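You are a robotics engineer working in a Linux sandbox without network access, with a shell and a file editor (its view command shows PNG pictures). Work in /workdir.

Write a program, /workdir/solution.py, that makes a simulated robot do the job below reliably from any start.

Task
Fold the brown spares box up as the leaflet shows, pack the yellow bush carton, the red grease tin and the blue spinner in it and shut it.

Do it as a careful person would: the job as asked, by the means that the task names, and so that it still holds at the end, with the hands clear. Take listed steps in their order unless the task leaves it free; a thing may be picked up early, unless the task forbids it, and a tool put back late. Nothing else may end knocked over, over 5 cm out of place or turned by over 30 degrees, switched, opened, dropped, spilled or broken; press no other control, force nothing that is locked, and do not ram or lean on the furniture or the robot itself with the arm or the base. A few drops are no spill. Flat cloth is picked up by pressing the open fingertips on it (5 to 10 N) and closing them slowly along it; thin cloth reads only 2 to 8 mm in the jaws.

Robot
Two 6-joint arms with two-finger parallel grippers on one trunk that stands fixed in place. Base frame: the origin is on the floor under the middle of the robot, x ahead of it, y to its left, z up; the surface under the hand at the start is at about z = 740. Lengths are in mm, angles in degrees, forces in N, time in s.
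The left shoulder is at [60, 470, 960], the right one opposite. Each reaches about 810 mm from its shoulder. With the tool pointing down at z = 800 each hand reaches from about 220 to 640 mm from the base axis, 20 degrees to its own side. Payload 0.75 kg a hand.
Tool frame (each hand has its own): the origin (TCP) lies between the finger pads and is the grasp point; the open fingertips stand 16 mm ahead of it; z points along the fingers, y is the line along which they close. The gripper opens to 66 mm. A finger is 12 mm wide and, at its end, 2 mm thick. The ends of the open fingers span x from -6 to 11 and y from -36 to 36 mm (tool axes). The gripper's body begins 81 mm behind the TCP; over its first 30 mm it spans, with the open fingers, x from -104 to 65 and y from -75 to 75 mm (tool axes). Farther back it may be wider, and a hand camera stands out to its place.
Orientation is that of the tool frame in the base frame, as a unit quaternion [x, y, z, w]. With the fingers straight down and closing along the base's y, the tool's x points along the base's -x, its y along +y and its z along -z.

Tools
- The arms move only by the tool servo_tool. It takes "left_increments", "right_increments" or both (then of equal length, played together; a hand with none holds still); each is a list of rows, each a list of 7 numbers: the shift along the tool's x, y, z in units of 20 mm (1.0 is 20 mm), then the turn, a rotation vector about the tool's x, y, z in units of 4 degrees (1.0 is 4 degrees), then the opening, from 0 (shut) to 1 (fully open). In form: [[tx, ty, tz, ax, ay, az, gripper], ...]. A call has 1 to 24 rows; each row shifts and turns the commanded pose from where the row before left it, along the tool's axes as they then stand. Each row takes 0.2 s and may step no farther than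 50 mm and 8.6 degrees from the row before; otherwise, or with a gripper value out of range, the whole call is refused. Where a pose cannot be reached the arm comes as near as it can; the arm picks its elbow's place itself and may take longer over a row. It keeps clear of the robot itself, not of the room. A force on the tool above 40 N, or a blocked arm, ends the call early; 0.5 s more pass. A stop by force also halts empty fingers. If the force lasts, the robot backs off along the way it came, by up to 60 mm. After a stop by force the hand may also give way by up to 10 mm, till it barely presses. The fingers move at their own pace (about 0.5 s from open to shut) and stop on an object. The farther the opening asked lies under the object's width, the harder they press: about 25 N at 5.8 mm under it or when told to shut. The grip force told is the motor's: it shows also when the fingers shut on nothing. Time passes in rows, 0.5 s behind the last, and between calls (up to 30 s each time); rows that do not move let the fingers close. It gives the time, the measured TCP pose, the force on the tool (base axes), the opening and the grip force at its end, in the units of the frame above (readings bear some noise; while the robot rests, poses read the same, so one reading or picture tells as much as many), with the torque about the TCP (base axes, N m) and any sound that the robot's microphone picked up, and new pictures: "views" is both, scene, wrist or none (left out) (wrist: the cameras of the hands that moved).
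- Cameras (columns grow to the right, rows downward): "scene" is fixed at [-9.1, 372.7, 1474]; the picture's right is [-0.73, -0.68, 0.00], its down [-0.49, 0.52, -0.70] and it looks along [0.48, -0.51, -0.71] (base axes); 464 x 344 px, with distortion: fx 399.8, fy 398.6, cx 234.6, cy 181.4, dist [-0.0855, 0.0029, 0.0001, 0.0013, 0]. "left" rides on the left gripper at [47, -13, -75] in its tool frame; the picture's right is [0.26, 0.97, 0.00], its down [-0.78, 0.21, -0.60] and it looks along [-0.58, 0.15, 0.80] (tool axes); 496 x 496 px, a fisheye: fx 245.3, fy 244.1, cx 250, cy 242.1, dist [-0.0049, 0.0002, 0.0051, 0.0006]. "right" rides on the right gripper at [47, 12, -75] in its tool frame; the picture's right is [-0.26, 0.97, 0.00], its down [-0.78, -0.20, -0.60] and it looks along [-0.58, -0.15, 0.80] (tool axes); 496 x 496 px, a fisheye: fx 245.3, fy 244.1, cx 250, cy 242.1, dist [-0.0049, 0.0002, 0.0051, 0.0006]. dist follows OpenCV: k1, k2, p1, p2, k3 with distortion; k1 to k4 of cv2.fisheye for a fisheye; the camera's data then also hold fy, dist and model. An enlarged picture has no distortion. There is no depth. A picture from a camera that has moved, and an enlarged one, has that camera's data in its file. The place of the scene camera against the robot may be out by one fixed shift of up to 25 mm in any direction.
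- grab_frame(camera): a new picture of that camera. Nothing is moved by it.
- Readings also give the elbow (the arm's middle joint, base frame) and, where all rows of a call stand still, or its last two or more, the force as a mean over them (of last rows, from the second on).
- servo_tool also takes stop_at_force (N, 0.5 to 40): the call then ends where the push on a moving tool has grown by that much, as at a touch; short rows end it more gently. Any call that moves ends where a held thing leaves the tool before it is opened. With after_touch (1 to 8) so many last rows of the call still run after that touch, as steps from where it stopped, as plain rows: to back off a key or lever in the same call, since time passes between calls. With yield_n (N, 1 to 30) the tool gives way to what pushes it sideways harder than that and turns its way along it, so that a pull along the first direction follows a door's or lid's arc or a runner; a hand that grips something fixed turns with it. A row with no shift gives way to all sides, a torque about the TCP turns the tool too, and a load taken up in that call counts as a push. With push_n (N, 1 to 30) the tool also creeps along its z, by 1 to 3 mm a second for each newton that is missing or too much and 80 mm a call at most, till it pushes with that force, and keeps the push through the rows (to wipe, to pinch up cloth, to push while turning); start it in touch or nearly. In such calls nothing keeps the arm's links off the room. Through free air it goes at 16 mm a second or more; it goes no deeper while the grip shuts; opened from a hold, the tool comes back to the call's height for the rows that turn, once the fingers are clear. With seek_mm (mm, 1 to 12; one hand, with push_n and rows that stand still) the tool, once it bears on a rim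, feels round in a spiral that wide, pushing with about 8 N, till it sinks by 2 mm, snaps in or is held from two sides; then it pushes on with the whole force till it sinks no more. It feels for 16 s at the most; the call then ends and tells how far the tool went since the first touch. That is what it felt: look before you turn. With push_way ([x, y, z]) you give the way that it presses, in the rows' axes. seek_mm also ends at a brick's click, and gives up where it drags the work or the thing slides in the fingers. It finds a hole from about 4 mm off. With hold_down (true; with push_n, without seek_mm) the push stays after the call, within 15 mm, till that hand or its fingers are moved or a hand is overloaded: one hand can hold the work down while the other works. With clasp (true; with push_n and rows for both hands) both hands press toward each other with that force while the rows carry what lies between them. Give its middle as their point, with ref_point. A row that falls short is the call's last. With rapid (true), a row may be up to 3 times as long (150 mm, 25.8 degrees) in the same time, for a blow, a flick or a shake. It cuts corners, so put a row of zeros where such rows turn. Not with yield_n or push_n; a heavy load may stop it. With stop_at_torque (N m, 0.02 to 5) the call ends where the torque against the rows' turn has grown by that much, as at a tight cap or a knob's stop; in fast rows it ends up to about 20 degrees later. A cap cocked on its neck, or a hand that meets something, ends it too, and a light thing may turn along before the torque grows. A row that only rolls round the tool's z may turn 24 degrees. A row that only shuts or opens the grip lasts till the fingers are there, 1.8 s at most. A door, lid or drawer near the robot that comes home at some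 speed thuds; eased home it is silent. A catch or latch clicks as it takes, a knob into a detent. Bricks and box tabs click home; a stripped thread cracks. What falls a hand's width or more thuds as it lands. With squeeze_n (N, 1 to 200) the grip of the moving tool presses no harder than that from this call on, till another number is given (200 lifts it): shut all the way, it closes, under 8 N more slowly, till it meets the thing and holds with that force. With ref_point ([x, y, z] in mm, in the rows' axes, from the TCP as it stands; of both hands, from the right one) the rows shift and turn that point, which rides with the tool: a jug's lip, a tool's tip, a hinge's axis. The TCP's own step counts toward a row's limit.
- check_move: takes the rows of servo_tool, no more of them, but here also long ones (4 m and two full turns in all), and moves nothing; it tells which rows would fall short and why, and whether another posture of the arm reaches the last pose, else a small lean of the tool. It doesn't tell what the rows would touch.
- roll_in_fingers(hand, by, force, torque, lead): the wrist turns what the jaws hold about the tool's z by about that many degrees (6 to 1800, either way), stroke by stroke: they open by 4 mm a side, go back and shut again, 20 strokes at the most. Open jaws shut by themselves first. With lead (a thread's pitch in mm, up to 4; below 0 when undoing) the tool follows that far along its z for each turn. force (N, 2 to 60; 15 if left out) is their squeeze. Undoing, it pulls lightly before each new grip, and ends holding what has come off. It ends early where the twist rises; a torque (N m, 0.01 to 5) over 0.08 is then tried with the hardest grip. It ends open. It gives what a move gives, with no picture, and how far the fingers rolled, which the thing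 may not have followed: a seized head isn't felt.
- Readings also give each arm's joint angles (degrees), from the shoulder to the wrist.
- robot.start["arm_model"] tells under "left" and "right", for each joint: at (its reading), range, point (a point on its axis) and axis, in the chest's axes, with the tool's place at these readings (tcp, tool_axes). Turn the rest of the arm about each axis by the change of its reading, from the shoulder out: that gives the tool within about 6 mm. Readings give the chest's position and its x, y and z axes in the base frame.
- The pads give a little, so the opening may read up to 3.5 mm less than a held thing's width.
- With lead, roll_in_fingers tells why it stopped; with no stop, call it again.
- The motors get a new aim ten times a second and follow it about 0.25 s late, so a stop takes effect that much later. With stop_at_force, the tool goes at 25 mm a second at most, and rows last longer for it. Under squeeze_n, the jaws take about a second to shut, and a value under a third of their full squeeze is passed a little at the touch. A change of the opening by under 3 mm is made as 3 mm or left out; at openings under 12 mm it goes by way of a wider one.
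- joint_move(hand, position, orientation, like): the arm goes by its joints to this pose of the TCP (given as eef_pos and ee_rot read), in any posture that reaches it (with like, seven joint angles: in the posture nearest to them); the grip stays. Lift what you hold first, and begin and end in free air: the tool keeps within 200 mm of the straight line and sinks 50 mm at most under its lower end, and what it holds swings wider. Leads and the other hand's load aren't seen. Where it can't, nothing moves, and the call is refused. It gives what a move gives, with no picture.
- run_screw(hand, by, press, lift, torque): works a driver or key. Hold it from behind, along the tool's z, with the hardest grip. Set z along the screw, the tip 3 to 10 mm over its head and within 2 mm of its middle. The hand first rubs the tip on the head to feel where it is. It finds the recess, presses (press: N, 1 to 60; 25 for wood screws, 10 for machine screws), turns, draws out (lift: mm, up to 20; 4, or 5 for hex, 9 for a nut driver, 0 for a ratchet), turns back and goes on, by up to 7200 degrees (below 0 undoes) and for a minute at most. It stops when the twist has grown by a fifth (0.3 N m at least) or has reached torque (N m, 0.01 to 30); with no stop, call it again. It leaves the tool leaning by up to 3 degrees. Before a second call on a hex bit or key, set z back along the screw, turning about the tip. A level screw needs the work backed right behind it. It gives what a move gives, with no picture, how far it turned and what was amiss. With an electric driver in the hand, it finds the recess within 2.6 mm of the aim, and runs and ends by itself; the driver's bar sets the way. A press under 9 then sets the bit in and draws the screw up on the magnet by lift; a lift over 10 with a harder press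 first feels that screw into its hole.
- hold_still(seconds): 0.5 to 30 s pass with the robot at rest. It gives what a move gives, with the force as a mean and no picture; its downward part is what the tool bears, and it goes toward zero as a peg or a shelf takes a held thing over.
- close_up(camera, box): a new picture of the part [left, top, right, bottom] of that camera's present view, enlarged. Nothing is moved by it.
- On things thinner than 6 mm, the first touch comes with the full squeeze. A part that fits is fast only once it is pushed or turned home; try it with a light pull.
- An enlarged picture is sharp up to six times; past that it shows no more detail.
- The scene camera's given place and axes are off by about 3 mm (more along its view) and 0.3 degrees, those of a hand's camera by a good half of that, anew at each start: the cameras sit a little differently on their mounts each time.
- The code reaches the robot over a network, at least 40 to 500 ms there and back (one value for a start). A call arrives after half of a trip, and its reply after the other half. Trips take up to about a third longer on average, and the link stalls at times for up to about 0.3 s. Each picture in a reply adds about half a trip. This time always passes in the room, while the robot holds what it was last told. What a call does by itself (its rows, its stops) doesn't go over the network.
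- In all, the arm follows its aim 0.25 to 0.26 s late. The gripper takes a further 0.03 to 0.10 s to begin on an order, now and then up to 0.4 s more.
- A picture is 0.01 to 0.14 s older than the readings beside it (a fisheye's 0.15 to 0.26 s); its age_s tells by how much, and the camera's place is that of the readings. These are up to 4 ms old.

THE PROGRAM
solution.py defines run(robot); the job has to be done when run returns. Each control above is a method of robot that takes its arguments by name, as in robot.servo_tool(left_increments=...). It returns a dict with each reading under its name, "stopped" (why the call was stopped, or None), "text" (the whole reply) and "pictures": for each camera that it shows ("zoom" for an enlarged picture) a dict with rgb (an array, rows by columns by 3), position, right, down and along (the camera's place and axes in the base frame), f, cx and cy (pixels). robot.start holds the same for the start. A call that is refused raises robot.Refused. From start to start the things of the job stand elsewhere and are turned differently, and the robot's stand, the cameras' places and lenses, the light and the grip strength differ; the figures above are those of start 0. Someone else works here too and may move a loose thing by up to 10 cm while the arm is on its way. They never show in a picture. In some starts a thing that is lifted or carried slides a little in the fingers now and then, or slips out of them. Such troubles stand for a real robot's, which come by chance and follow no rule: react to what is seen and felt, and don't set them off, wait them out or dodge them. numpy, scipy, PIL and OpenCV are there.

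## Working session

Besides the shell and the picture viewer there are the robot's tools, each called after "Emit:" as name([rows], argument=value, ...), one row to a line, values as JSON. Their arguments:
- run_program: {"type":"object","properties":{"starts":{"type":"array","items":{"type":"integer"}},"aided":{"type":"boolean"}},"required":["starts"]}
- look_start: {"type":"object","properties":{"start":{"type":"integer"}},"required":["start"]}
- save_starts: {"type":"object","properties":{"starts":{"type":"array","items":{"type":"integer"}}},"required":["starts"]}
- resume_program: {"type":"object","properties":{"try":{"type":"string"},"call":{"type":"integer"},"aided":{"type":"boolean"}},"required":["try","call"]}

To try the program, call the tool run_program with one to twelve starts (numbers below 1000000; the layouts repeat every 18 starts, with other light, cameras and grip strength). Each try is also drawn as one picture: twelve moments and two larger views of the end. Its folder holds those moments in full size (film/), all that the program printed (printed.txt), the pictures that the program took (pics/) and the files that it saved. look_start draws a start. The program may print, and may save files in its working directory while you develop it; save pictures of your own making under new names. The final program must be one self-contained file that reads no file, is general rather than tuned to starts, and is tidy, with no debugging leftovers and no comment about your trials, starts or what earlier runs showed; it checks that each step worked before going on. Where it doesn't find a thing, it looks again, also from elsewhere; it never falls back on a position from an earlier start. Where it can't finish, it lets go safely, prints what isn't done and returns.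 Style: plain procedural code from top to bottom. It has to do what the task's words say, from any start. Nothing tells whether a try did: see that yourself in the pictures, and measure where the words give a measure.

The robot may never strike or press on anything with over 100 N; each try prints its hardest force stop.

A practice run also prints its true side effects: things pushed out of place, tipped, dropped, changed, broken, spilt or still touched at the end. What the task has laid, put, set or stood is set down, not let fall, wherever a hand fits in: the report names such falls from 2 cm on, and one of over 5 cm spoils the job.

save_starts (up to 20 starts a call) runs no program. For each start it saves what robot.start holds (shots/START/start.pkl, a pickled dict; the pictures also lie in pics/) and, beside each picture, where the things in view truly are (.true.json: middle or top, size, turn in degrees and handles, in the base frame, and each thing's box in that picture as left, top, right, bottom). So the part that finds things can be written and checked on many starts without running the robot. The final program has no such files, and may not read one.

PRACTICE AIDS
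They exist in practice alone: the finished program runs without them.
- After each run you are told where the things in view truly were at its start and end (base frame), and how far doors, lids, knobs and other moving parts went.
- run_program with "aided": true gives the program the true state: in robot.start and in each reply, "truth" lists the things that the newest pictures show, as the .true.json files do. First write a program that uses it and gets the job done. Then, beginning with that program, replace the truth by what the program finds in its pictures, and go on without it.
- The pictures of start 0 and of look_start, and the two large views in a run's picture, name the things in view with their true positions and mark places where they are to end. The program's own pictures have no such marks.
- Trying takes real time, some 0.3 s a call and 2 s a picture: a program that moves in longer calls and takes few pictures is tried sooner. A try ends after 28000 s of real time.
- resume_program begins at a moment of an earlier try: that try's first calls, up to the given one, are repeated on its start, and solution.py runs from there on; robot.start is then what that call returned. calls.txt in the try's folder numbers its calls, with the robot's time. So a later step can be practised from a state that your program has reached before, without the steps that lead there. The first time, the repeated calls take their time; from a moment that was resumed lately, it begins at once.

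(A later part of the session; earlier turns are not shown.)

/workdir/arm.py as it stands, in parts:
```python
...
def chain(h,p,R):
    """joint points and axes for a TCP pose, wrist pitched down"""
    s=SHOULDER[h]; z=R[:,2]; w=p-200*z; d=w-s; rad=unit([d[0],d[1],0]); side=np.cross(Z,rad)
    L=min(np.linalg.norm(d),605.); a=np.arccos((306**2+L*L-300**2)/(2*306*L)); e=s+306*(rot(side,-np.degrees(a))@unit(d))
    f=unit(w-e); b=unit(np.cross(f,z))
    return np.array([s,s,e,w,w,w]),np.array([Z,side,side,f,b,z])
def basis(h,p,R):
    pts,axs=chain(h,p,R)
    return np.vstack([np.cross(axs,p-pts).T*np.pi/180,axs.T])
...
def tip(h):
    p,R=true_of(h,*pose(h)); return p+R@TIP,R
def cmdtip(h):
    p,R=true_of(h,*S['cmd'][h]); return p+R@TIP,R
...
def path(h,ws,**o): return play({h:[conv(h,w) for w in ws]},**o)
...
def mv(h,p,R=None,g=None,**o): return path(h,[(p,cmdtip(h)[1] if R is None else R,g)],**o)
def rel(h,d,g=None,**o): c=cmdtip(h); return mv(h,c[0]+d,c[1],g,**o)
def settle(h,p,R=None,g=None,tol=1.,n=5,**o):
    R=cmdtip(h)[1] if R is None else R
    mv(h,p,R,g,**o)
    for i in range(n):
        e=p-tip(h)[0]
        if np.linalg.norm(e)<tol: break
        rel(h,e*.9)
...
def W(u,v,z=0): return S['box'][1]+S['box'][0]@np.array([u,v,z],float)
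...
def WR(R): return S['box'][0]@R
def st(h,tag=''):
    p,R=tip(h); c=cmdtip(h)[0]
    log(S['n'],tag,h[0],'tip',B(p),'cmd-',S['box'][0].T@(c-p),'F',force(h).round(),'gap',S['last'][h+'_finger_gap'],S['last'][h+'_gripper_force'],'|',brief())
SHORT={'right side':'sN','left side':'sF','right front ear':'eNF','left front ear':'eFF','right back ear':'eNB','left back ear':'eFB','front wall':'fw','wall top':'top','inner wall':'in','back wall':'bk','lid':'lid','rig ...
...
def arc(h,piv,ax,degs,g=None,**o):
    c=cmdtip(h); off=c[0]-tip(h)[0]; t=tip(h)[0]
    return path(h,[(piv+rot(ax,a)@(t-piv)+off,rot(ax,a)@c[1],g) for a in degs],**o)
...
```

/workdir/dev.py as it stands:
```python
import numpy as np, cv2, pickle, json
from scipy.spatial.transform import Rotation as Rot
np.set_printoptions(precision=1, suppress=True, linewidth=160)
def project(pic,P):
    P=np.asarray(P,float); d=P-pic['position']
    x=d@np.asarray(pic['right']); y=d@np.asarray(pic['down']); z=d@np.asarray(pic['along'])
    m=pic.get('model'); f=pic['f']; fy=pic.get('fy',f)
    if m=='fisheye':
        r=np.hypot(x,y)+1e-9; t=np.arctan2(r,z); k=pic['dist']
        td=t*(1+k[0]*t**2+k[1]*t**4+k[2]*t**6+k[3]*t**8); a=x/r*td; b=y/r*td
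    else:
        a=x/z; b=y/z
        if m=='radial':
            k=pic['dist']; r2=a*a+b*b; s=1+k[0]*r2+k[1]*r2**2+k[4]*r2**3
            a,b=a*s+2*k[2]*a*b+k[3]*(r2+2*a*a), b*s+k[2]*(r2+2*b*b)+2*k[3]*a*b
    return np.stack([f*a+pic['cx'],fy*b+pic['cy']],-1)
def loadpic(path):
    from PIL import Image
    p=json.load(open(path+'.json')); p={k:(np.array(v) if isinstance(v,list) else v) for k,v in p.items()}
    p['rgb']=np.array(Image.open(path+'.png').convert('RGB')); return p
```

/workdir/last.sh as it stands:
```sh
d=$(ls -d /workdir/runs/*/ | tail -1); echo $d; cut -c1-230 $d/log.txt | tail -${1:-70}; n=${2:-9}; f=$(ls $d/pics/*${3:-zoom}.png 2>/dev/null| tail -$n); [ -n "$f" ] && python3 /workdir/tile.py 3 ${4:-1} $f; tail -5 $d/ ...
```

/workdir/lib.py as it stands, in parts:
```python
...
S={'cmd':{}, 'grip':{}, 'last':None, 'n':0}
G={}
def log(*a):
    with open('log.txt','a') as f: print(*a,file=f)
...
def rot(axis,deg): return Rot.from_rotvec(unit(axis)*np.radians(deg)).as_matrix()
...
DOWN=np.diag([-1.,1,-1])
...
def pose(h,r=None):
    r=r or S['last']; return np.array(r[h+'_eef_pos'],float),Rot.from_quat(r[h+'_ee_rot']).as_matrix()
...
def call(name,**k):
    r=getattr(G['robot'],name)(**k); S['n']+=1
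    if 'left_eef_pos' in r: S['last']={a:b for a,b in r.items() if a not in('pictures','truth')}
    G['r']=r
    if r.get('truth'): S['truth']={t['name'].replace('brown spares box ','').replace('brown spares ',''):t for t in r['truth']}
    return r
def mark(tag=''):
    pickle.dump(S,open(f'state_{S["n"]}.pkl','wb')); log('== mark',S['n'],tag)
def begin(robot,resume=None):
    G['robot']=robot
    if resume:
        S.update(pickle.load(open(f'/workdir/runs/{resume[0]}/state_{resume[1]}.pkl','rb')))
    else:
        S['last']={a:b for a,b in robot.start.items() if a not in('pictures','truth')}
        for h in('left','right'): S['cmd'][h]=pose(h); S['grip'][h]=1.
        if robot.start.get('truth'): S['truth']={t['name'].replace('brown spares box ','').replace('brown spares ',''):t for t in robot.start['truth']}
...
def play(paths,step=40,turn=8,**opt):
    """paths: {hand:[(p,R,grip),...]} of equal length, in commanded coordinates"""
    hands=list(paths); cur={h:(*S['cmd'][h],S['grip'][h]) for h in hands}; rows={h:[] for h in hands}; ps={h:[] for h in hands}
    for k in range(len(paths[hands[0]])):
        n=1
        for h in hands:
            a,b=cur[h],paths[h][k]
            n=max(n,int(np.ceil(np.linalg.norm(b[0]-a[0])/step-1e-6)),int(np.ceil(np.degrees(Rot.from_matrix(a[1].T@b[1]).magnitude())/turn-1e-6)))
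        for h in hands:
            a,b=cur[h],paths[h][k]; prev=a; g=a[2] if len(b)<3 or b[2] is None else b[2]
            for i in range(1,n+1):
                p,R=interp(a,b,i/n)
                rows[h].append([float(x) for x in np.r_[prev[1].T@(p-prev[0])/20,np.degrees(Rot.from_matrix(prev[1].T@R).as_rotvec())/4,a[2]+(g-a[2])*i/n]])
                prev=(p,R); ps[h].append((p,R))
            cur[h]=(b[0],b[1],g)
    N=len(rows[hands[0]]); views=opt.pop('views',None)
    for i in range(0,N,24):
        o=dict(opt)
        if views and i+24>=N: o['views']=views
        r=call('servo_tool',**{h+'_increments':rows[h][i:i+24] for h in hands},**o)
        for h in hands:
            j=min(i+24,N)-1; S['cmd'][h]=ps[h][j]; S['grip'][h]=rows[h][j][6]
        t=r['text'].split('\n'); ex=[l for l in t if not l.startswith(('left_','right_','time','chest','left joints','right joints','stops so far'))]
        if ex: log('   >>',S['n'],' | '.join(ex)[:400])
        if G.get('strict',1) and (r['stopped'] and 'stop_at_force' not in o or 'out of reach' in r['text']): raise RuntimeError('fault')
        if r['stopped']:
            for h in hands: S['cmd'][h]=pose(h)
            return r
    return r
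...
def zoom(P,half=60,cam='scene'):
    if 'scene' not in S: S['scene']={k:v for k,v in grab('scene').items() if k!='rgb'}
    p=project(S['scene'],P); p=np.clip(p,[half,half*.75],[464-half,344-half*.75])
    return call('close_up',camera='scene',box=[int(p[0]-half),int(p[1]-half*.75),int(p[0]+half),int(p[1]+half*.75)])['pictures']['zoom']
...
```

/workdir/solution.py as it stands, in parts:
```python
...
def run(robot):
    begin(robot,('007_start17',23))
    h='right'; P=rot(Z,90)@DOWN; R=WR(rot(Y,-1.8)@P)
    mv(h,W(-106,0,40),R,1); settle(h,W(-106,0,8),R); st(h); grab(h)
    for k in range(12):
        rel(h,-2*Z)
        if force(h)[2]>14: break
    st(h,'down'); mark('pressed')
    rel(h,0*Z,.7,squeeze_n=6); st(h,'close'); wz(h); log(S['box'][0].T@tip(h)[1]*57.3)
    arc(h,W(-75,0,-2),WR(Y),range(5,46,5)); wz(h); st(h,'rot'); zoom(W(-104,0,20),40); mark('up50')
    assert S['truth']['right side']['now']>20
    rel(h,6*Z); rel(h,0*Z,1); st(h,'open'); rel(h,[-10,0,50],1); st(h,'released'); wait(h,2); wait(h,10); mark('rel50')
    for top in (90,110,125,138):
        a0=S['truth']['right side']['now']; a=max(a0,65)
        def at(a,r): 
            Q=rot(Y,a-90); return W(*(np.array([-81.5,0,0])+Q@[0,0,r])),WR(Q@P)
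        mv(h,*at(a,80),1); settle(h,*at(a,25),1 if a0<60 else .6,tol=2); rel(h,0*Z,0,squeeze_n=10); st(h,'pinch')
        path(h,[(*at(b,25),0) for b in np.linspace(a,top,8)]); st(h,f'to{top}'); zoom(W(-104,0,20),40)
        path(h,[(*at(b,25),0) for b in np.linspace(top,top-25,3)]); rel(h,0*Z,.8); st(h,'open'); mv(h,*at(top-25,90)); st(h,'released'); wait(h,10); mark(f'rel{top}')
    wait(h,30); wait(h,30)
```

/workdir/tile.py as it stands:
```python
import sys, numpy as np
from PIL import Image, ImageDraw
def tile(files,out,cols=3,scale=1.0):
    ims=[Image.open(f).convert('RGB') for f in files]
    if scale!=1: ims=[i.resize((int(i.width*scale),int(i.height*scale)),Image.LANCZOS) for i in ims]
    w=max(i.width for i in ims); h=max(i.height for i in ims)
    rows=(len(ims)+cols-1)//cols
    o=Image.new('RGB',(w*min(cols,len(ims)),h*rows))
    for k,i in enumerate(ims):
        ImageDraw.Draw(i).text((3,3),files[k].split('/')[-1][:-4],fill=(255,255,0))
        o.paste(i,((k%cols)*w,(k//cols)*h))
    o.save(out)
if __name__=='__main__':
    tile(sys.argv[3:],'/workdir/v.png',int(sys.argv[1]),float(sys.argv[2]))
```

```bash
cd /workdir; sh last.sh 70 6
```

```text
/workdir/runs/009_start17/
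27  r tip [-106.4   -0.2    7.3] cmd- [-3.1 -3.7 -5.9] F [2. 2. 4.] gap 65.9 0.0 | box[-0. -0.  0.] y1 t0 
34 down r tip [-106.9    0.    -0.9] cmd- [-2.6 -3.9 -9.8] F [-3. -3. 17.] gap 65.5 0.1 | box[-0. -0.  0.] y1 t0 
== mark 34 pressed
35 close r tip [-103.5   -0.    -1. ] cmd- [-6.  -3.8 -9.6] F [-1. -3. 16.] gap 58.5 8.0 | box[-0. -0.  0.] y1 t0 
[[ -0.3 -57.2   2.7]
 [-57.3   0.3   0.8]
 [ -0.8  -2.7 -57.2]]
38 rot r tip [-93.1   0.   17.6] cmd- [-7.3 -3.9 -8.4] F [-2. -3. 11.] gap 46.0 0.0 | box[-0. -0.  0.] y1 t0 sN=6
== mark 40 up50
  File "solution.py", line 13, in run
    assert S['truth']['right side']['now']>20
           ^^^^^^^^^^^^^^^^^^^^^^^^^^^^^^^^^^
AssertionError
```

View /workdir/v.png

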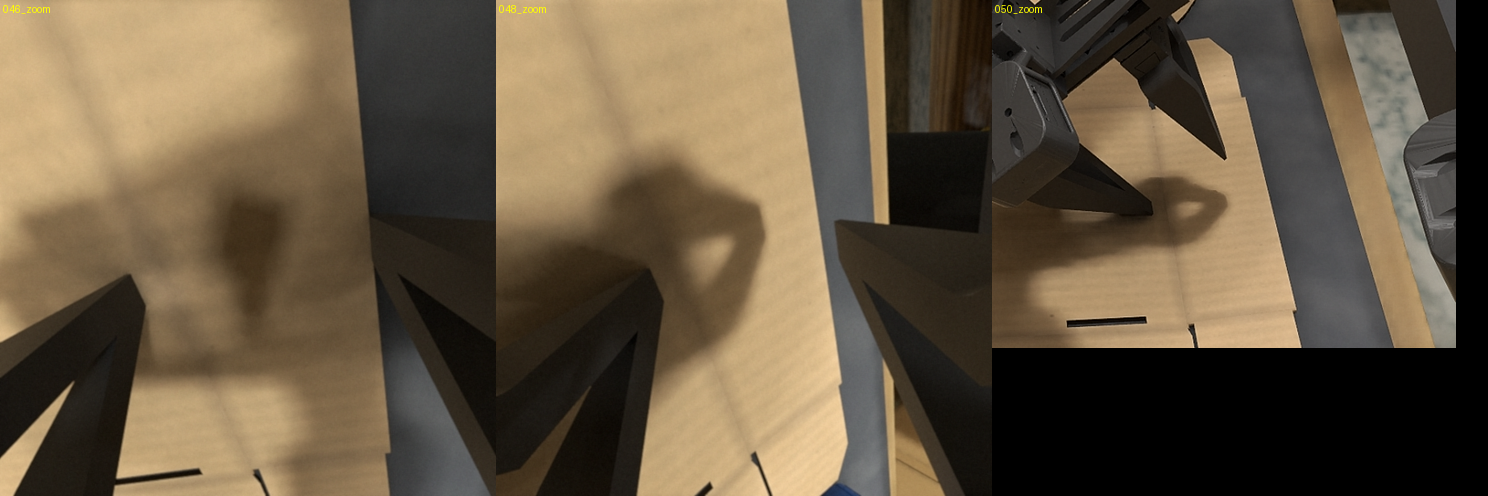

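```bash
cd /workdir; python3 - <<'E'
s=open('solution.py').read()
s=s.replace("mv(h,W(-106,0,40),R,1); settle(h,W(-106,0,8),R)","mv(h,W(-108,0,40),R,.9); settle(h,W(-108,0,8),R)").replace("rel(h,0*Z,.7,squeeze_n=6)","rel(h,0*Z,.5,squeeze_n=9)")
s=s.replace("arc(h,W(-75,0,-2),WR(Y),range(5,46,5)); wz(h);","[(arc(h,W(-80,0,0),WR(Y),[4,8]),st(h)) for k in range(6)]; wz(h);")
open('solution.py','w').write(s)
E
```

```text
(no output)
```

Emit:
resume_program(try="007_start17", call=23, aided=true)

```text
start 17: the program ran to its end; ended at 262 s after 68 calls; force stops 0; side effects: none; picture: runs/010_start17/film.png
truly, at the start (base frame, mm): brown spares box middle [395.0, -148.0, 749.0], turned -179.0 degrees; yellow bush carton middle [385.0, 131.0, 758.0], turned 24.0 degrees; brown spares box inside top [395.0, -149.0, 751.0], turned -179.0 degrees; red grease tin middle [509.0, 39.0, 758.0], turned 162.0 degrees; blue spinner middle [282.0, 26.0, 758.0], turned 111.0 degrees; black work board middle [396.0, -194.0, 744.0], turned -89.0 degrees; brown spares box back wall middle [397.0, -260.0, 749.0], turned to -0.0 degrees (shut 90.0, open 0.0); brown spares box right side middle [288.0, -149.0, 749.0], turned to -0.0 degrees (shut 90.0, open 0.0); brown spares box right back ear middle [290.0, -261.0, 749.0], turned to 0.0 degrees (shut 90.0, open 0.0); brown spares box left side middle [502.0, -146.0, 749.0], turned to -0.0 degrees (shut 90.0, open 0.0); brown spares box left back ear middle [504.0, -258.0, 749.0], turned to 0.0 degrees (shut 90.0, open 0.0); brown spares box front wall middle [393.0, -35.0, 749.0], turned to -0.0 degrees (shut 90.0, open 0.0); brown spares box right front ear middle [286.0, -37.0, 749.0], turned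 to -0.0 degrees (shut 90.0, open 0.0); brown spares box inner wall middle [393.0, 22.0, 749.0], turned to 0.0 degrees (shut 90.0, open 0.0); brown spares box lid middle [398.0, -367.0, 749.0], turned to 0.0 degrees (shut 90.0, open 0.0); brown spares box wall top middle [393.0, -7.0, 749.0], turned to -0.0 degrees (shut 90.0, open 0.0)
truly, at the end (base frame, mm): brown spares box middle [425.0, -145.0, 749.0], turned -180.0 degrees; yellow bush carton middle [385.0, 132.0, 758.0], turned 24.0 degrees; brown spares box inside top [425.0, -147.0, 751.0], turned -180.0 degrees; red grease tin middle [523.0, 40.0, 758.0], turned 157.0 degrees; blue spinner middle [282.0, 26.0, 758.0], turned 111.0 degrees; brown spares box right side middle [319.0, -145.0, 758.0], turned to 19.9 degrees (shut 90.0, open 0.0); black work board middle [396.0, -194.0, 744.0], turned -89.0 degrees; brown spares box right front ear middle [319.0, -33.0, 758.0], turned to -0.0 degrees (shut 90.0, open 0.0); brown spares box right back ear middle [320.0, -257.0, 758.0], turned to 0.0 degrees (shut 90.0, open 0.0); brown spares box front wall middle [425.0, -33.0, 750.0], turned to 0.1 degrees (shut 90.0, open 0.0); brown spares box back wall middle [425.0, -257.0, 749.0], turned to -0.0 degrees (shut 90.0, open 0.0); brown spares box wall top middle [425.0, -4.0, 750.0], turned to 0.0 degrees (shut 90.0, open 0.0); brown spares box left side middle [532.0, -145.0, 749.0], turned to 0.0 degrees (shut 90.0, open 0.0); brown spares box inner wall middle [425.0, 24.0, 750.0], turned to 0.0 degrees (shut 90.0, open 0.0); brown spares box left front ear middle [532.0, -33.0, 749.0], turned to 0.0 degrees (shut 90.0, open 0.0); brown spares box left back ear middle [532.0, -257.0, 750.0], turned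 to 0.0 degrees (shut 90.0, open 0.0)
truly, parts that move: brown spares box back wall turns from 90 (shut) to 0 (open) degrees: -0 at the start, -0 to 1 on the way, -0 at the end; brown spares box right side turns from 90 (shut) to 0 (open) degrees: -0 at the start, -0 to 48 on the way, 19.9 at the end; brown spares box right back ear turns from 90 (shut) to 0 (open) degrees: 0 at the start, 0 to 0 on the way, 0 at the end; brown spares box left side turns from 90 (shut) to 0 (open) degrees: -0 at the start, -0 to -0 on the way, 0 at the end; brown spares box left back ear turns from 90 (shut) to 0 (open) degrees: 0 at the start, 0 to 0 on the way, 0 at the end; brown spares box front wall turns from 90 (shut) to 0 (open) degrees: -0 at the start, -0 to 0.4 on the way, 0.1 at the end; brown spares box right front ear turns from 90 (shut) to 0 (open) degrees: -0 at the start, -0 to -0 on the way, -0 at the end; brown spares box inner wall turns from 90 (shut) to 0 (open) degrees: 0 at the start, 0 to 0 on the way, 0 at the end
```

```bash
cd /workdir; sh last.sh 70 6
```

```text
/workdir/runs/010_start17/
26  r tip [-107.9    0.7    8.3] cmd- [-3.4 -2.8 -4.7] F [1. 2. 4.] gap 60.1 0.2 | box[-0. -0.  0.] y1 t0 
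34 down r tip [-108.1    0.6   -0.6] cmd- [-3.2 -2.6 -9.8] F [-3. -5. 19.] gap 59.7 0.0 | box[-0. -0.  0.] y1 t0 
== mark 34 pressed
35 close r tip [-105.6    1.    -0.8] cmd- [-5.7 -3.1 -9.6] F [-3. -6. 17.] gap 54.2 9.3 | box[-0. -0.  0.] y1 t0 
[[ -0.2 -57.2   2.5]
 [-57.3   0.3   0.8]
 [ -0.8  -2.5 -57.2]]
37  r tip [-105.6    1.     3.2] cmd- [ -5.6  -3.1 -10. ] F [-3. -6. 15.] gap 53.8 8.2 | box[-0.  1.  0.] y1 t0 sN=8
38  r tip [-105.     1.2    6.8] cmd- [ -5.5  -3.2 -10.1] F [-5. -7. 14.] gap 53.4 7.2 | box[-0.  1.  0.] y1 t0 sN=17
39  r tip [-103.9    1.4   10.5] cmd- [ -5.4  -3.4 -10.4] F [-5. -6. 15.] gap 53.0 6.0 | box[-0.  1.  0.] y1 t0 sN=25
40  r tip [-103.2    1.7   13.6] cmd- [ -4.4  -3.8 -10.3] F [-1. -1. 14.] gap 50.3 5.8 | box[-0.  1.  0.] y1 t0 sN=33
41  r tip [-103.     1.9   16.7] cmd- [ -2.4  -3.9 -10.3] F [-6. -7. 14.] gap 47.6 6.8 | box[-0.  1.  0.] y1 t0 sN=40
42  r tip [-100.3    1.9   19.3] cmd- [-2.6 -4.  -9.8] F [-6. -5. 15.] gap 47.6 6.3 | box[-0.  1.  0.] y1 t0 sN=48
43 rot r tip [-100.3    1.9   19.3] cmd- [-2.6 -4.  -9.8] F [-6. -5. 15.] gap 47.6 6.3 | box[-0.  1.  0.] y1 t0 sN=48
== mark 45 up50
47 open r tip [-103.3    3.4   24.8] cmd- [ 0.3 -5.5 -9.3] F [ 1.  1. 12.] gap 63.6 0.0 | box[-0.  1.  0.] y1 t0 sN=22
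48 released r tip [-111.3   -2.9   58.2] cmd- [-1.6  1.   7.2] F [10.  8. -6.] gap 65.5 0.1 | box[-0.  1.  0.] y1 t0 sN=22
49 wait2 r tip [-111.9   -3.2   58.8] cmd- [-1.1  1.3  6.7] F [ 9.  8. -6.] gap 65.5 0.1 | box[-0.  1.  0.] y1 t0 sN=22
50 wait10 r tip [-112.6   -3.1   60.2] cmd- [-0.4  1.2  5.3] F [ 8.  7. -6.] gap 65.5 0.1 | box[-0.  1.  0.] y1 t0 sN=22
== mark 50 rel50
54 pinch r tip [-89.3  -0.4  22. ] cmd- [-1.4  1.2 -1.9] F [-2. -4.  3.] gap 0.8 0.1 | box[21. -1.  0.] y-1 t0 sN=17
55 to90 r tip [-81.   -0.4  27.1] cmd- [-0.5  0.4 -2.1] F [-4. -6.  2.] gap 0.8 0.2 | box[21. -1.  0.] y-1 t0 sN=17
58 open r tip [-89.8  -0.7  19.5] cmd- [-2.3  0.7  3.1] F [ 3.  8. -5.] gap 52.6 0.0 | box[10.  3.  5.] y1 t3 bk=1 sN=12
59 released r tip [-114.7   -0.    76.5] cmd- [-4.8  0.   5.1] F [ 3.  7. -5.] gap 52.6 0.0 | box[9. 3. 0.] y1 t0 sN=18
60 wait10 r tip [-115.4   -1.1   77.2] cmd- [-4.1  1.1  4.4] F [ 3.  6. -5.] gap 52.6 0.0 | box[9. 3. 0.] y1 t0 sN=18
== mark 60 rel90
63 pinch r tip [-89.2   1.8  23.6] cmd- [-2.9 -1.8 -0.9] F [-2. -4.  3.] gap 0.4 0.0 | box[30.  2.  0.] y0 t0 sN=21
64 to110 r tip [-72.7   0.   25.1] cmd- [-0.3 -0.  -1.6] F [-7. -7.  3.] gap 0.4 0.1 | box[30.  2.  0.] y0 t0 sN=21
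67 open r tip [-83.   -1.3  19.6] cmd- [-0.7  1.3  5.3] F [ 5.  6. -5.] gap 52.3 0.0 | box[29.  2.  1.] y0 t0 sN=20
68 released r tip [-90.1  -3.   81.2] cmd- [0.7 3.  8.5] F [ 1.  0. -6.] gap 52.3 0.0 | box[29.  2.  1.] y0 t0 sN=20
69 wait10 r tip [-88.9  -1.6  84.1] cmd- [-0.4  1.6  5.5] F [ 1.  2. -6.] gap 52.3 0.1 | box[29.  2.  1.] y0 t0 sN=20
== mark 69 rel110
73 pinch r tip [-89.5   2.5  23.3] cmd- [-0.6 -1.4 -2.7] F [-2. -4.  3.] gap 0.0 26.0 | box[29.  2.  1.] y0 t0 sN=20
74 to125 r tip [-66.6   0.2  21.4] cmd- [-0.6 -0.2 -0.9] F [-9. -8.  3.] gap 0.0 25.9 | box[29.  2.  1.] y0 t0 sN=20
77 open r tip [-77.3  -1.1  18.3] cmd- [0.2 1.1 6.3] F [ 6.  7. -5.] gap 53.0 0.1 | box[29.  2.  1.] y0 t0 sN=20
78 released r tip [-69.2  -1.2  79.4] cmd- [3.3 1.2 9.3] F [ 1.  1. -6.] gap 53.0 0.1 | box[29.  2.  1.] y0 t0 sN=20
79 wait10 r tip [-68.   -0.8  82.2] cmd- [2.1 0.8 6.4] F [ 2.  2. -6.] gap 53.0 0.1 | box[29.  2.  1.] y0 t0 sN=20
== mark 79 rel125
83 pinch r tip [-91.9   1.7  21.2] cmd- [-0.8  0.7 -1.2] F [-2. -4.  3.] gap 0.0 0.0 | box[30.  2.  0.] y0 t0 sN=20
84 to138 r tip [-62.6   1.1  18. ] cmd- [-0.3 -1.1 -1.3] F [-11.  -8.   5.] gap 0.0 0.0 | box[30.  2.  0.] y0 t0 sN=20
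87 open r tip [-72.8   0.1  16.2] cmd- [ 1.1 -0.1  6.8] F [ 9.  9. -6.] gap 52.3 0.0 | box[30.  2.  0.] y0 t0 sN=20
88 released r tip [-49.    0.1  73.9] cmd- [ 2.6 -0.1  8.9] F [ 0.  1. -6.] gap 52.3 0.0 | box[30.  2.  0.] y0 t0 sN=20
89 wait10 r tip [-47.5   1.1  77.3] cmd- [ 1.2 -1.1  5.5] F [ 1.  1. -5.] gap 52.3 0.0 | box[30.  2.  0.] y0 t0 sN=20
== mark 89 rel138
90 wait30 r tip [-46.5   1.8  80.5] cmd- [ 0.2 -1.8  2.3] F [ 3.  3. -2.] gap 52.3 0.0 | box[30.  2.  0.] y0 t0 sN=20
91 wait30 r tip [-46.    1.8  81.9] cmd- [-0.3 -1.8  0.9] F [ 1.  1. -1.] gap 52.3 0.1 | box[30.  2.  0.] y0 t0 sN=20
```

```bash
cd /workdir; cat >> arm.py <<'E'
def now(n): return S['truth'][{v:k for k,v in SHORT.items()}[n]]['now']
def boxtruth():
    T=S['truth']; b=T['box']; yaw=None
    try:
        A=[];Bv=[]
        for k,uv in(('right side',(-81.5,0)),('left side',(81.5,0)),('front wall',(0,86.5)),('back wall',(0,-86.5))):
            if k in T: A.append(complex(*uv)); Bv.append(complex(*T[k]['pivot'][:2]))
        A.append(0); Bv.append(complex(*b['centre'][:2])); A=np.array(A); Bv=np.array(Bv)
        ys=[np.angle(complex(*T[k]['axis'][:2])/z) for k,z in(('right side',1j),('left side',-1j),('front wall',1),('back wall',-1)) if k in T]
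        z=np.exp(1j*np.mean(ys+[np.radians(b['yaw']%360-180)])); t=(Bv-z*A).mean()
        S['box']=(rot(Z,np.degrees(np.angle(z))),np.array([t.real,t.imag,749.5]))
    except Exception as e: log('boxtruth',e)
E
cat > solution.py <<'E'
import sys; sys.path.insert(0,'/workdir')
from arm import *
def run(robot):
    begin(robot,('010_start17',50))
    h='right'; P=rot(Z,90)@DOWN
    def at(al,g,dz=0):
        Q=rot(Y,al); return W(*(np.array([-79.5,0,.6+dz])+Q@[-g/2,0,0])),WR(Q@P),g/66
    mv(h,*at(0,60,40)); settle(h,*at(0,60,5)); off=cmdtip(h)[0]-tip(h)[0]; off[2]=0
    def run_(L,dz=-9,**o): path(h,[(at(a,g,dz)[0]+off,*at(a,g)[1:]) for a,g in L],**o); st(h,str(L[-1]))
    run_([(0,60)],squeeze_n=9)
    run_([(0,55),(0,50),(0,47)]); run_([(8,46),(16,46),(24,46)]); run_([(32,46),(40,46),(46,46)])
    run_([(46,50),(40,54),(30,56),(15,54),(0,52)]); mark('c2')
    run_([(0,45),(0,38)]); run_([(8,35),(16,32)]); run_([(16,26),(16,20)]); run_([(16,14),(16,8)]); run_([(16,3),(16,0)]); zoom(W(-80,0,20),40)
    run_([(8,10),(0,20),(0,40),(0,50)]); mark('c3')
    run_([(0,30),(0,15),(0,0)]); run_([(0,30),(0,50)])
    run_([(0,30),(0,15),(0,0)]); call('hold_still',seconds=30); run_([(0,30),(0,50)])
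    for top in (20,30,40):
        run_([(0,30),(0,15),(0,0)]); run_([(top/2,0),(top,0)]); zoom(W(-80,0,20),40); run_([(top/2,0),(top-25,0),(top-25,20),(top-25,40)])
E
```

```text
(no output)
```

Emit:
resume_program(try="010_start17", call=50, aided=true)

```text
start 17: the program crashed; ended at 112 s after 15 calls; force stops 1, the hardest at 40 N; side effects: spares box is still touched; spares box right side is still touched; picture: runs/011_start17/film.png
truly, at the start (base frame, mm): brown spares box middle [395.0, -148.0, 749.0], turned -179.0 degrees; yellow bush carton middle [385.0, 131.0, 758.0], turned 24.0 degrees; brown spares box inside top [395.0, -149.0, 751.0], turned -179.0 degrees; red grease tin middle [509.0, 39.0, 758.0], turned 162.0 degrees; blue spinner middle [282.0, 26.0, 758.0], turned 111.0 degrees; black work board middle [396.0, -194.0, 744.0], turned -89.0 degrees; brown spares box back wall middle [397.0, -260.0, 749.0], turned to -0.0 degrees (shut 90.0, open 0.0); brown spares box right side middle [288.0, -149.0, 749.0], turned to -0.0 degrees (shut 90.0, open 0.0); brown spares box right back ear middle [290.0, -261.0, 749.0], turned to 0.0 degrees (shut 90.0, open 0.0); brown spares box left side middle [502.0, -146.0, 749.0], turned to -0.0 degrees (shut 90.0, open 0.0); brown spares box left back ear middle [504.0, -258.0, 749.0], turned to 0.0 degrees (shut 90.0, open 0.0); brown spares box front wall middle [393.0, -35.0, 749.0], turned to -0.0 degrees (shut 90.0, open 0.0); brown spares box right front ear middle [286.0, -37.0, 749.0], turned to -0.0 degrees (shut 90.0, open 0.0); brown spares box inner wall middle [393.0, 22.0, 749.0], turned to 0.0 degrees (shut 90.0, open 0.0); brown spares box lid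 middle [398.0, -367.0, 749.0], turned to 0.0 degrees (shut 90.0, open 0.0); brown spares box wall top middle [393.0, -7.0, 749.0], turned to -0.0 degrees (shut 90.0, open 0.0)
truly, at the end (base frame, mm): brown spares box middle [399.0, -145.0, 749.0], turned -179.0 degrees; yellow bush carton middle [385.0, 132.0, 758.0], turned 24.0 degrees; brown spares box inside top [399.0, -147.0, 751.0], turned -179.0 degrees; red grease tin middle [510.0, 40.0, 758.0], turned 162.0 degrees; blue spinner middle [282.0, 26.0, 758.0], turned 111.0 degrees; brown spares box right side middle [299.0, -147.0, 767.0], turned to 42.7 degrees (shut 90.0, open 0.0); brown spares box right front ear middle [298.0, -34.0, 767.0], turned to 0.0 degrees (shut 90.0, open 0.0); black work board middle [396.0, -194.0, 744.0], turned -89.0 degrees; brown spares box right back ear middle [300.0, -258.0, 767.0], turned to 0.0 degrees (shut 90.0, open 0.0); brown spares box front wall middle [398.0, -33.0, 749.0], turned to 0.0 degrees (shut 90.0, open 0.0); brown spares box back wall middle [401.0, -258.0, 750.0], turned to 0.1 degrees (shut 90.0, open 0.0); brown spares box wall top middle [398.0, -4.0, 749.0], turned to -0.0 degrees (shut 90.0, open 0.0); brown spares box inner wall middle [398.0, 24.0, 750.0], turned to -0.0 degrees (shut 90.0, open 0.0); brown spares box left side middle [507.0, -144.0, 749.0], turned to 0.0 degrees (shut 90.0, open 0.0); brown spares box right lid wing middle [305.0, -369.0, 750.0], turned to 0.0 degrees (shut 90.0, open 0.0); brown spares box left front ear middle [505.0, -32.0, 749.0], turned to 0.0 degrees (shut 90.0, open 0.0)
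truly, parts that move: brown spares box back wall turns from 90 (shut) to 0 (open) degrees: -0 at the start, -0 to 0.2 on the way, 0.1 at the end; brown spares box right side turns from 90 (shut) to 0 (open) degrees: -0 at the start, -0 to 72.7 on the way, 42.7 at the end; brown spares box right back ear turns from 90 (shut) to 0 (open) degrees: 0 at the start, 0 to 0 on the way, 0 at the end; brown spares box left side turns from 90 (shut) to 0 (open) degrees: -0 at the start, -0 to -0 on the way, 0 at the end; brown spares box left back ear turns from 90 (shut) to 0 (open) degrees: 0 at the start, 0 to 0 on the way, 0 at the end; brown spares box front wall turns from 90 (shut) to 0 (open) degrees: -0 at the start, -0 to -0 on the way, 0 at the end; brown spares box right front ear turns from 90 (shut) to 0 (open) degrees: -0 at the start, -0 to -0 on the way, 0 at the end; brown spares box inner wall turns from 90 (shut) to 0 (open) degrees: 0 at the start, 0 to 0 on the way, -0 at the end
Traceback (most recent call last):
  File "solution.py", line 13, in run
    run_([(0,45),(0,38)]); run_([(8,35),(16,32)]); run_([(16,26),(16,20)]); run_([(16,14),(16,8)]); run_([(16,3),(16,0)]); zoom(W(-80,0,20),40)
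                                                   ~~~~^^^^^^^^^^^^^^^^^^^
  File "solution.py", line 9, in run_
    def run_(L,dz=-9,**o): path(h,[(at(a,g,dz)[0]+off,*at(a,g)[1:]) for a,g in L],**o); st(h,str(L[-1]))
                           ~~~~^^^^^^^^^^^^^^^^^^^^^^^^^^^^^^^^^^^^^^^^^^^^^^^^^^^^^^^
  File "/workdir/arm.py", line 29, in path
    def path(h,ws,**o): return play({h:[conv(h,w) for w in ws]},**o)
                               ~~~~^^^^^^^^^^^^^^^^^^^^^^^^^^^^^^^^^
  File "/workdir/lib.py", line 60, in play
    if G.get('strict',1) and (r['stopped'] and 'stop_at_force' not in o or 'out of reach' in r['text']): raise RuntimeError('fault')
                                                                                                         ^^^^^^^^^^^^^^^^^^^^^^^^^^^
RuntimeError: fault
```

```bash
cd /workdir; sh last.sh 70 6; head -3 $(ls -d runs/*/|tail -1)/calls.txt
```

```text
/workdir/runs/011_start17/
58 (0, 60) r tip [-107.7    0.9    0.2] cmd- [-0.3  2.1 -8.6] F [-11. -15.  22.] gap 58.5 0.0 | box[-0.  1.  0.] y1 t0 sN=22
59 (0, 47) r tip [-102.6    1.     0.4] cmd- [ 1.1  1.9 -8.8] F [-15. -17.  26.] gap 49.1 4.5 | box[1. 1. 0.] y1 t0 sN=23
60 (24, 46) r tip [-99.9   1.9  10.3] cmd- [ 0.9  1.1 -9.4] F [-10. -12.  19.] gap 47.2 3.9 | box[1. 1. 0.] y1 t0 sN=49
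61 (46, 46) r tip [-93.9   2.   18. ] cmd- [-0.1  0.9 -9.9] F [-10. -11.  16.] gap 45.2 0.1 | box[1. 1. 0.] y1 t0 sN=73
62 (0, 52) r tip [-103.1    2.9    0.2] cmd- [-0.9  0.  -8.6] F [-5. -5. 22.] gap 51.5 0.1 | box[1. 2. 0.] y1 t0 sN=26
== mark 62 c2
63 (0, 38) r tip [-101.1    3.1    0.4] cmd- [ 4.1 -0.1 -8.8] F [-12. -14.  19.] gap 48.0 9.0 | box[2. 2. 0.] y1 t0 sN=26
64 (16, 32) r tip [-99.7   3.9   7.3] cmd- [  6.3  -1.  -11.2] F [-14. -14.  22.] gap 46.0 8.1 | box[2. 3. 0.] y1 t0 sN=44
   >> 65 stopped in row 2 (right hand): the force on the tool passed its limit at 40 N (the readings are from after the stop); the commanded pose is now the measured one
                               ~~~~^^^^^^^^^^^^^^^^^^^^^^^^^^^^^^^^^
  File "/workdir/lib.py", line 60, in play
    if G.get('strict',1) and (r['stopped'] and 'stop_at_force' not in o or 'out of reach' in r['text']): raise RuntimeError('fault')
                                                                                                         ^^^^^^^^^^^^^^^^^^^^^^^^^^^
RuntimeError: fault
1 1.9 s servo_tool
2 3.7 s servo_tool
3 4.0 s grab_frame
```

```bash
cd /workdir; python3 - <<'E'
s=open('lib.py').read()
s=s.replace("        t=r['text'].split('\\n')","        with open('trace.pkl','ab') as f: pickle.dump((S['n'],{h:ps[h][i:i+24] for h in hands},dict(S['cmd']),S['last']),f)\n        t=r['text'].split('\\n')")
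open('lib.py','w').write(s)
E
cat > solution.py <<'E'
import sys; sys.path.insert(0,'/workdir')
from arm import *
def run(robot):
    begin(robot); G['strict']=0
    rg=np.random.default_rng(1)
    for k in range(12):
        c={}
        for h,sg in(('right',1),('left',-1)):
            c[h]=(np.array([rg.uniform(300,440),-sg*rg.uniform(130,300),rg.uniform(860,930)]),rot(X,sg*rg.uniform(-5,35))@rot(Y,rg.uniform(-20,15))@rot(Z,sg*rg.uniform(0,90))@DOWN)
        play({h:[(*c[h],1)] for h in c})
        for j in range(4):
            play({h:[(c[h][0]+rg.normal(size=3)*(12,4)[j%2],Rot.from_rotvec(rg.normal(size=3)*(.06,.02)[j%2]).as_matrix()@c[h][1],1)]*(1+k%2) for h in c})
E
```

```text
(no output)
```

Emit:
run_program(starts=[11,16], aided=true)

```text
start 11: the program ran to its end; ended at 94 s after 60 calls; force stops 0; side effects: none; picture: runs/012_start11/film.png
truly, at the start (base frame, mm): brown spares box middle [402.0, -103.0, 749.0], turned -180.0 degrees; yellow bush carton middle [435.0, 186.0, 758.0], turned -17.0 degrees; brown spares box inside top [402.0, -105.0, 751.0], turned -180.0 degrees; red grease tin middle [329.0, 254.0, 755.0], turned -84.0 degrees; blue spinner middle [360.0, 171.0, 758.0], turned -111.0 degrees; brown spares box right side middle [295.0, -103.0, 749.0], turned to -0.0 degrees (shut 90.0, open 0.0); black work board middle [402.0, -150.0, 744.0], turned -90.0 degrees; brown spares box right front ear middle [295.0, 9.0, 749.0], turned to -0.0 degrees (shut 90.0, open 0.0); brown spares box front wall middle [402.0, 9.0, 749.0], turned to -0.0 degrees (shut 90.0, open 0.0); brown spares box right back ear middle [295.0, -215.0, 749.0], turned to 0.0 degrees (shut 90.0, open 0.0); brown spares box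 back wall middle [402.0, -216.0, 749.0], turned to -0.0 degrees (shut 90.0, open 0.0); brown spares box wall top middle [402.0, 38.0, 749.0], turned to 0.0 degrees (shut 90.0, open 0.0); brown spares box left side middle [509.0, -103.0, 749.0], turned to -0.0 degrees (shut 90.0, open 0.0); brown spares box inner wall middle [402.0, 66.0, 749.0], turned to 0.0 degrees (shut 90.0, open 0.0); brown spares box left front ear middle [509.0, 9.0, 749.0], turned to -0.0 degrees (shut 90.0, open 0.0); purple plug middle [493.0, 341.0, 746.0], turned 90.0 degrees
truly, at the end (base frame, mm): brown spares box middle [402.0, -103.0, 749.0], turned -180.0 degrees; yellow bush carton middle [435.0, 186.0, 758.0], turned -17.0 degrees; brown spares box inside top [402.0, -105.0, 751.0], turned -180.0 degrees; red grease tin middle [329.0, 254.0, 755.0], turned -84.0 degrees; blue spinner middle [360.0, 171.0, 758.0], turned -111.0 degrees; brown spares box back wall middle [402.0, -216.0, 749.0], turned to -0.0 degrees (shut 90.0, open 0.0); black work board middle [402.0, -150.0, 744.0], turned -90.0 degrees; brown spares box left back ear middle [509.0, -215.0, 749.0], turned to 0.0 degrees (shut 90.0, open 0.0); brown spares box left side middle [509.0, -103.0, 749.0], turned to -0.0 degrees (shut 90.0, open 0.0); brown spares box lid middle [402.0, -323.0, 749.0], turned to 0.0 degrees (shut 90.0, open 0.0); brown spares box right back ear middle [295.0, -215.0, 749.0], turned to 0.0 degrees (shut 90.0, open 0.0); brown spares box left lid wing middle [499.0, -326.0, 749.0], turned to 0.0 degrees (shut 90.0, open 0.0); brown spares box right side middle [295.0, -103.0, 749.0], turned to -0.0 degrees (shut 90.0, open 0.0); brown spares box inner wall middle [402.0, 66.0, 749.0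], turned to 0.0 degrees (shut 90.0, open 0.0); brown spares box right lid wing middle [305.0, -326.0, 749.0], turned to 0.0 degrees (shut 90.0, open 0.0); purple plug middle [493.0, 341.0, 746.0], turned 90.0 degrees
truly, parts that move: brown spares box right side turns from 90 (shut) to 0 (open) degrees: -0 at the start, -0 to -0 on the way, -0 at the end; brown spares box right front ear turns from 90 (shut) to 0 (open) degrees: -0 at the start, -0 to -0 on the way, -0 at the end; brown spares box front wall turns from 90 (shut) to 0 (open) degrees: -0 at the start, -0 to -0 on the way, -0 at the end; brown spares box right back ear turns from 90 (shut) to 0 (open) degrees: 0 at the start, 0 to 0 on the way, 0 at the end; brown spares box back wall turns from 90 (shut) to 0 (open) degrees: -0 at the start, -0 to -0 on the way, -0 at the end; brown spares box wall top turns from 90 (shut) to 0 (open) degrees: 0 at the start, 0 to 0 on the way, 0 at the end; brown spares box left side turns from 90 (shut) to 0 (open) degrees: -0 at the start, -0 to -0 on the way, -0 at the end; brown spares box inner wall turns from 90 (shut) to 0 (open) degrees: 0 at the start, 0 to 0 on the way, 0 at the end

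start 16: the program ran to its end; ended at 87 s after 60 calls; force stops 0; side effects: none; picture: runs/012_start16/film.png
truly, at the start (base frame, mm): brown spares box middle [401.0, -91.0, 749.0], turned -179.0 degrees; yellow bush carton middle [538.0, 190.0, 758.0], turned 15.0 degrees; brown spares box inside top [401.0, -93.0, 751.0], turned -179.0 degrees; red grease tin middle [350.0, 255.0, 757.0], turned 146.0 degrees; blue spinner middle [407.0, 146.0, 758.0], turned 151.0 degrees; brown spares box right side middle [294.0, -94.0, 749.0], turned to -0.0 degrees (shut 90.0, open 0.0); brown spares box right front ear middle [291.0, 18.0, 749.0], turned to -0.0 degrees (shut 90.0, open 0.0); brown spares box right back ear middle [297.0, -206.0, 749.0], turned to 0.0 degrees (shut 90.0, open 0.0); black work board middle [402.0, -138.0, 744.0], turned -89.0 degrees; brown spares box front wall middle [398.0, 21.0, 749.0], turned to -0.0 degrees (shut 90.0, open 0.0); brown spares box back wall middle [404.0, -204.0, 749.0], turned to -0.0 degrees (shut 90.0, open 0.0); brown spares box inner wall middle [397.0, 78.0, 749.0], turned to 0.0 degrees (shut 90.0, open 0.0); purple plug middle [493.0, 341.0, 746.0], turned 90.0 degrees; brown spares box wall top middle [398.0, 50.0, 749.0], turned to 0.0 degrees (shut 90.0, open 0.0); red plug middle [493.0, 383.0, 746.0], turned 90.0 degrees; brown spares box left side middle [508.0, -89.0, 749.0], turned to -0.0 degrees (shut 90.0, open 0.0)
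truly, at the end (base frame, mm): brown spares box middle [401.0, -91.0, 749.0], turned -179.0 degrees; yellow bush carton middle [538.0, 190.0, 758.0], turned 15.0 degrees; brown spares box inside top [401.0, -93.0, 751.0], turned -179.0 degrees; red grease tin middle [350.0, 255.0, 757.0], turned 146.0 degrees; blue spinner middle [407.0, 146.0, 758.0], turned 151.0 degrees; brown spares box back wall middle [404.0, -204.0, 749.0], turned to -0.0 degrees (shut 90.0, open 0.0); brown spares box left back ear middle [511.0, -201.0, 749.0], turned to 0.0 degrees (shut 90.0, open 0.0); black work board middle [402.0, -138.0, 744.0], turned -89.0 degrees; brown spares box lid middle [406.0, -311.0, 749.0], turned to 0.0 degrees (shut 90.0, open 0.0); brown spares box left side middle [508.0, -89.0, 749.0], turned to -0.0 degrees (shut 90.0, open 0.0); brown spares box left lid wing middle [503.0, -312.0, 749.0], turned to 0.0 degrees (shut 90.0, open 0.0); brown spares box right back ear middle [297.0, -206.0, 749.0], turned to 0.0 degrees (shut 90.0, open 0.0); brown spares box inner wall middle [397.0, 78.0, 749.0], turned to 0.0 degrees (shut 90.0, open 0.0); brown spares box right lid wing middle [309.0, -316.0, 749.0], turned to 0.0 degrees (shut 90.0, open 0.0); brown spares box right side middle [294.0, -94.0, 749.0], turned to -0.0 degrees (shut 90.0, open 0.0); brown spares box wall top middle [398.0, 50.0, 749.0], turned to 0.0 degrees (shut 90.0, open 0.0)
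truly, parts that move: brown spares box right side turns from 90 (shut) to 0 (open) degrees: -0 at the start, -0 to -0 on the way, -0 at the end; brown spares box right front ear turns from 90 (shut) to 0 (open) degrees: -0 at the start, -0 to -0 on the way, -0 at the end; brown spares box right back ear turns from 90 (shut) to 0 (open) degrees: 0 at the start, 0 to 0 on the way, 0 at the end; brown spares box front wall turns from 90 (shut) to 0 (open) degrees: -0 at the start, -0 to -0 on the way, -0 at the end; brown spares box back wall turns from 90 (shut) to 0 (open) degrees: -0 at the start, -0 to -0 on the way, -0 at the end; brown spares box inner wall turns from 90 (shut) to 0 (open) degrees: 0 at the start, 0 to 0 on the way, 0 at the end; brown spares box wall top turns from 90 (shut) to 0 (open) degrees: 0 at the start, 0 to 0 on the way, 0 at the end; brown spares box left side turns from 90 (shut) to 0 (open) degrees: -0 at the start, -0 to -0 on the way, -0 at the end
```

```bash
cd /workdir; cat > fitk.py <<'E'
from arm import *
import sys,glob
import matplotlib
E
cat > fitk.py <<'E'
from arm import *
import sys,glob
np.set_printoptions(precision=2)
def load(d):
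    out=[]
    with open(d+'/trace.pkl','rb') as f:
        try:
            while 1: out.append(pickle.load(f))
        except EOFError: return out
from PIL import Image
canvas=np.full((4*230,6*260,3),255,np.uint8); row=0
for d in sys.argv[1:]:
  T=load(d)
  for h in('right','left'):
    E=[];TQ=[];MV=[];prev=None;GR=[]
    for n,ps,cmd,r in T:
        p,R=pose(h,r); J=basis(h,p,R); c=cmd[h]
        e=np.linalg.solve(J,np.r_[c[0]-p,np.degrees(Rot.from_matrix(c[1]@R.T).as_rotvec())])
        pts,axs=chain(h,p,R); F=np.array(r[h+'_ft_force']); M=np.array(r[h+'_torque'])
        tq=np.cross(axs,(p-pts)/1000)@F+axs@M
        if prev is not None:
            mv_=np.linalg.solve(J,np.r_[p-prev[0],np.degrees(Rot.from_matrix(R@prev[1].T).as_rotvec())])
            if abs(e).max()<4: E.append(e); TQ.append(tq); MV.append(mv_)
        prev=(p,R)
    E=np.array(E);TQ=np.array(TQ);MV=np.array(MV)
    k=-(E*TQ).sum(0)/(E*E).sum(0); print(d[-8:],h,len(E),'k Nm/deg',k,'res',(TQ+k*E).std(0))
    big=abs(MV)>.4
    print('   band',np.array([np.median((E[:,j]*np.sign(MV[:,j]))[big[:,j]]) for j in range(6)]),'sd',np.array([np.std((E[:,j]*np.sign(MV[:,j]))[big[:,j]&(abs(MV[:,j])<5)]) for j in range(6)]))
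    for j in range(6):
        x0,y0=j*260+130,row*230+115; cv2.line(canvas,(x0-120,y0),(x0+120,y0),(0,0,0)); cv2.line(canvas,(x0,y0-110),(x0,y0+110),(0,0,0))
        for a,b in zip(MV[:,j],E[:,j]): cv2.circle(canvas,(int(x0+120*np.tanh(a/4)),int(y0-np.clip(b*80,-112,112))),2,(255,0,0),-1)
    row+=1
Image.fromarray(canvas).save('v.png')
E
python3 fitk.py $(ls -d runs/*|tail -2); cat runs/01[23]*/log.txt | cut -c1-200 | head
```

```text
_start11 right 59 k Nm/deg [ 0.03  1.03  4.35 -0.04 -1.24 -0.02] res [0.54 0.93 1.23 0.2  1.28 0.07]
   band [0.05 0.57 0.41 0.29 0.25 0.23] sd [0.21 0.34 0.22 0.59 0.28 0.37]
_start11 left 59 k Nm/deg [ 0.47  0.48  4.75 -0.01 -2.47 -0.01] res [0.38 0.88 1.51 0.17 1.36 0.05]
   band [0.1  0.59 0.41 0.27 0.2  0.26] sd [0.11 0.4  0.29 0.26 0.28 0.37]
_start16 right 59 k Nm/deg [ 0.04  0.96  4.04 -0.02 -0.55 -0.  ] res [0.55 1.01 1.23 0.21 1.24 0.06]
   band [ 0.1   0.53  0.37 -0.17  0.22  0.19] sd [0.19 0.44 0.26 0.79 0.29 0.58]
_start16 left 59 k Nm/deg [ 0.2   0.27  4.73 -0.1  -2.2  -0.05] res [0.41 1.09 1.46 0.24 1.59 0.06]
   band [0.17 0.54 0.52 0.24 0.32 0.28] sd [0.16 0.5  0.35 0.29 0.26 0.31]cat: 'runs/01[23]*/log.txt': No such file or directory
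```

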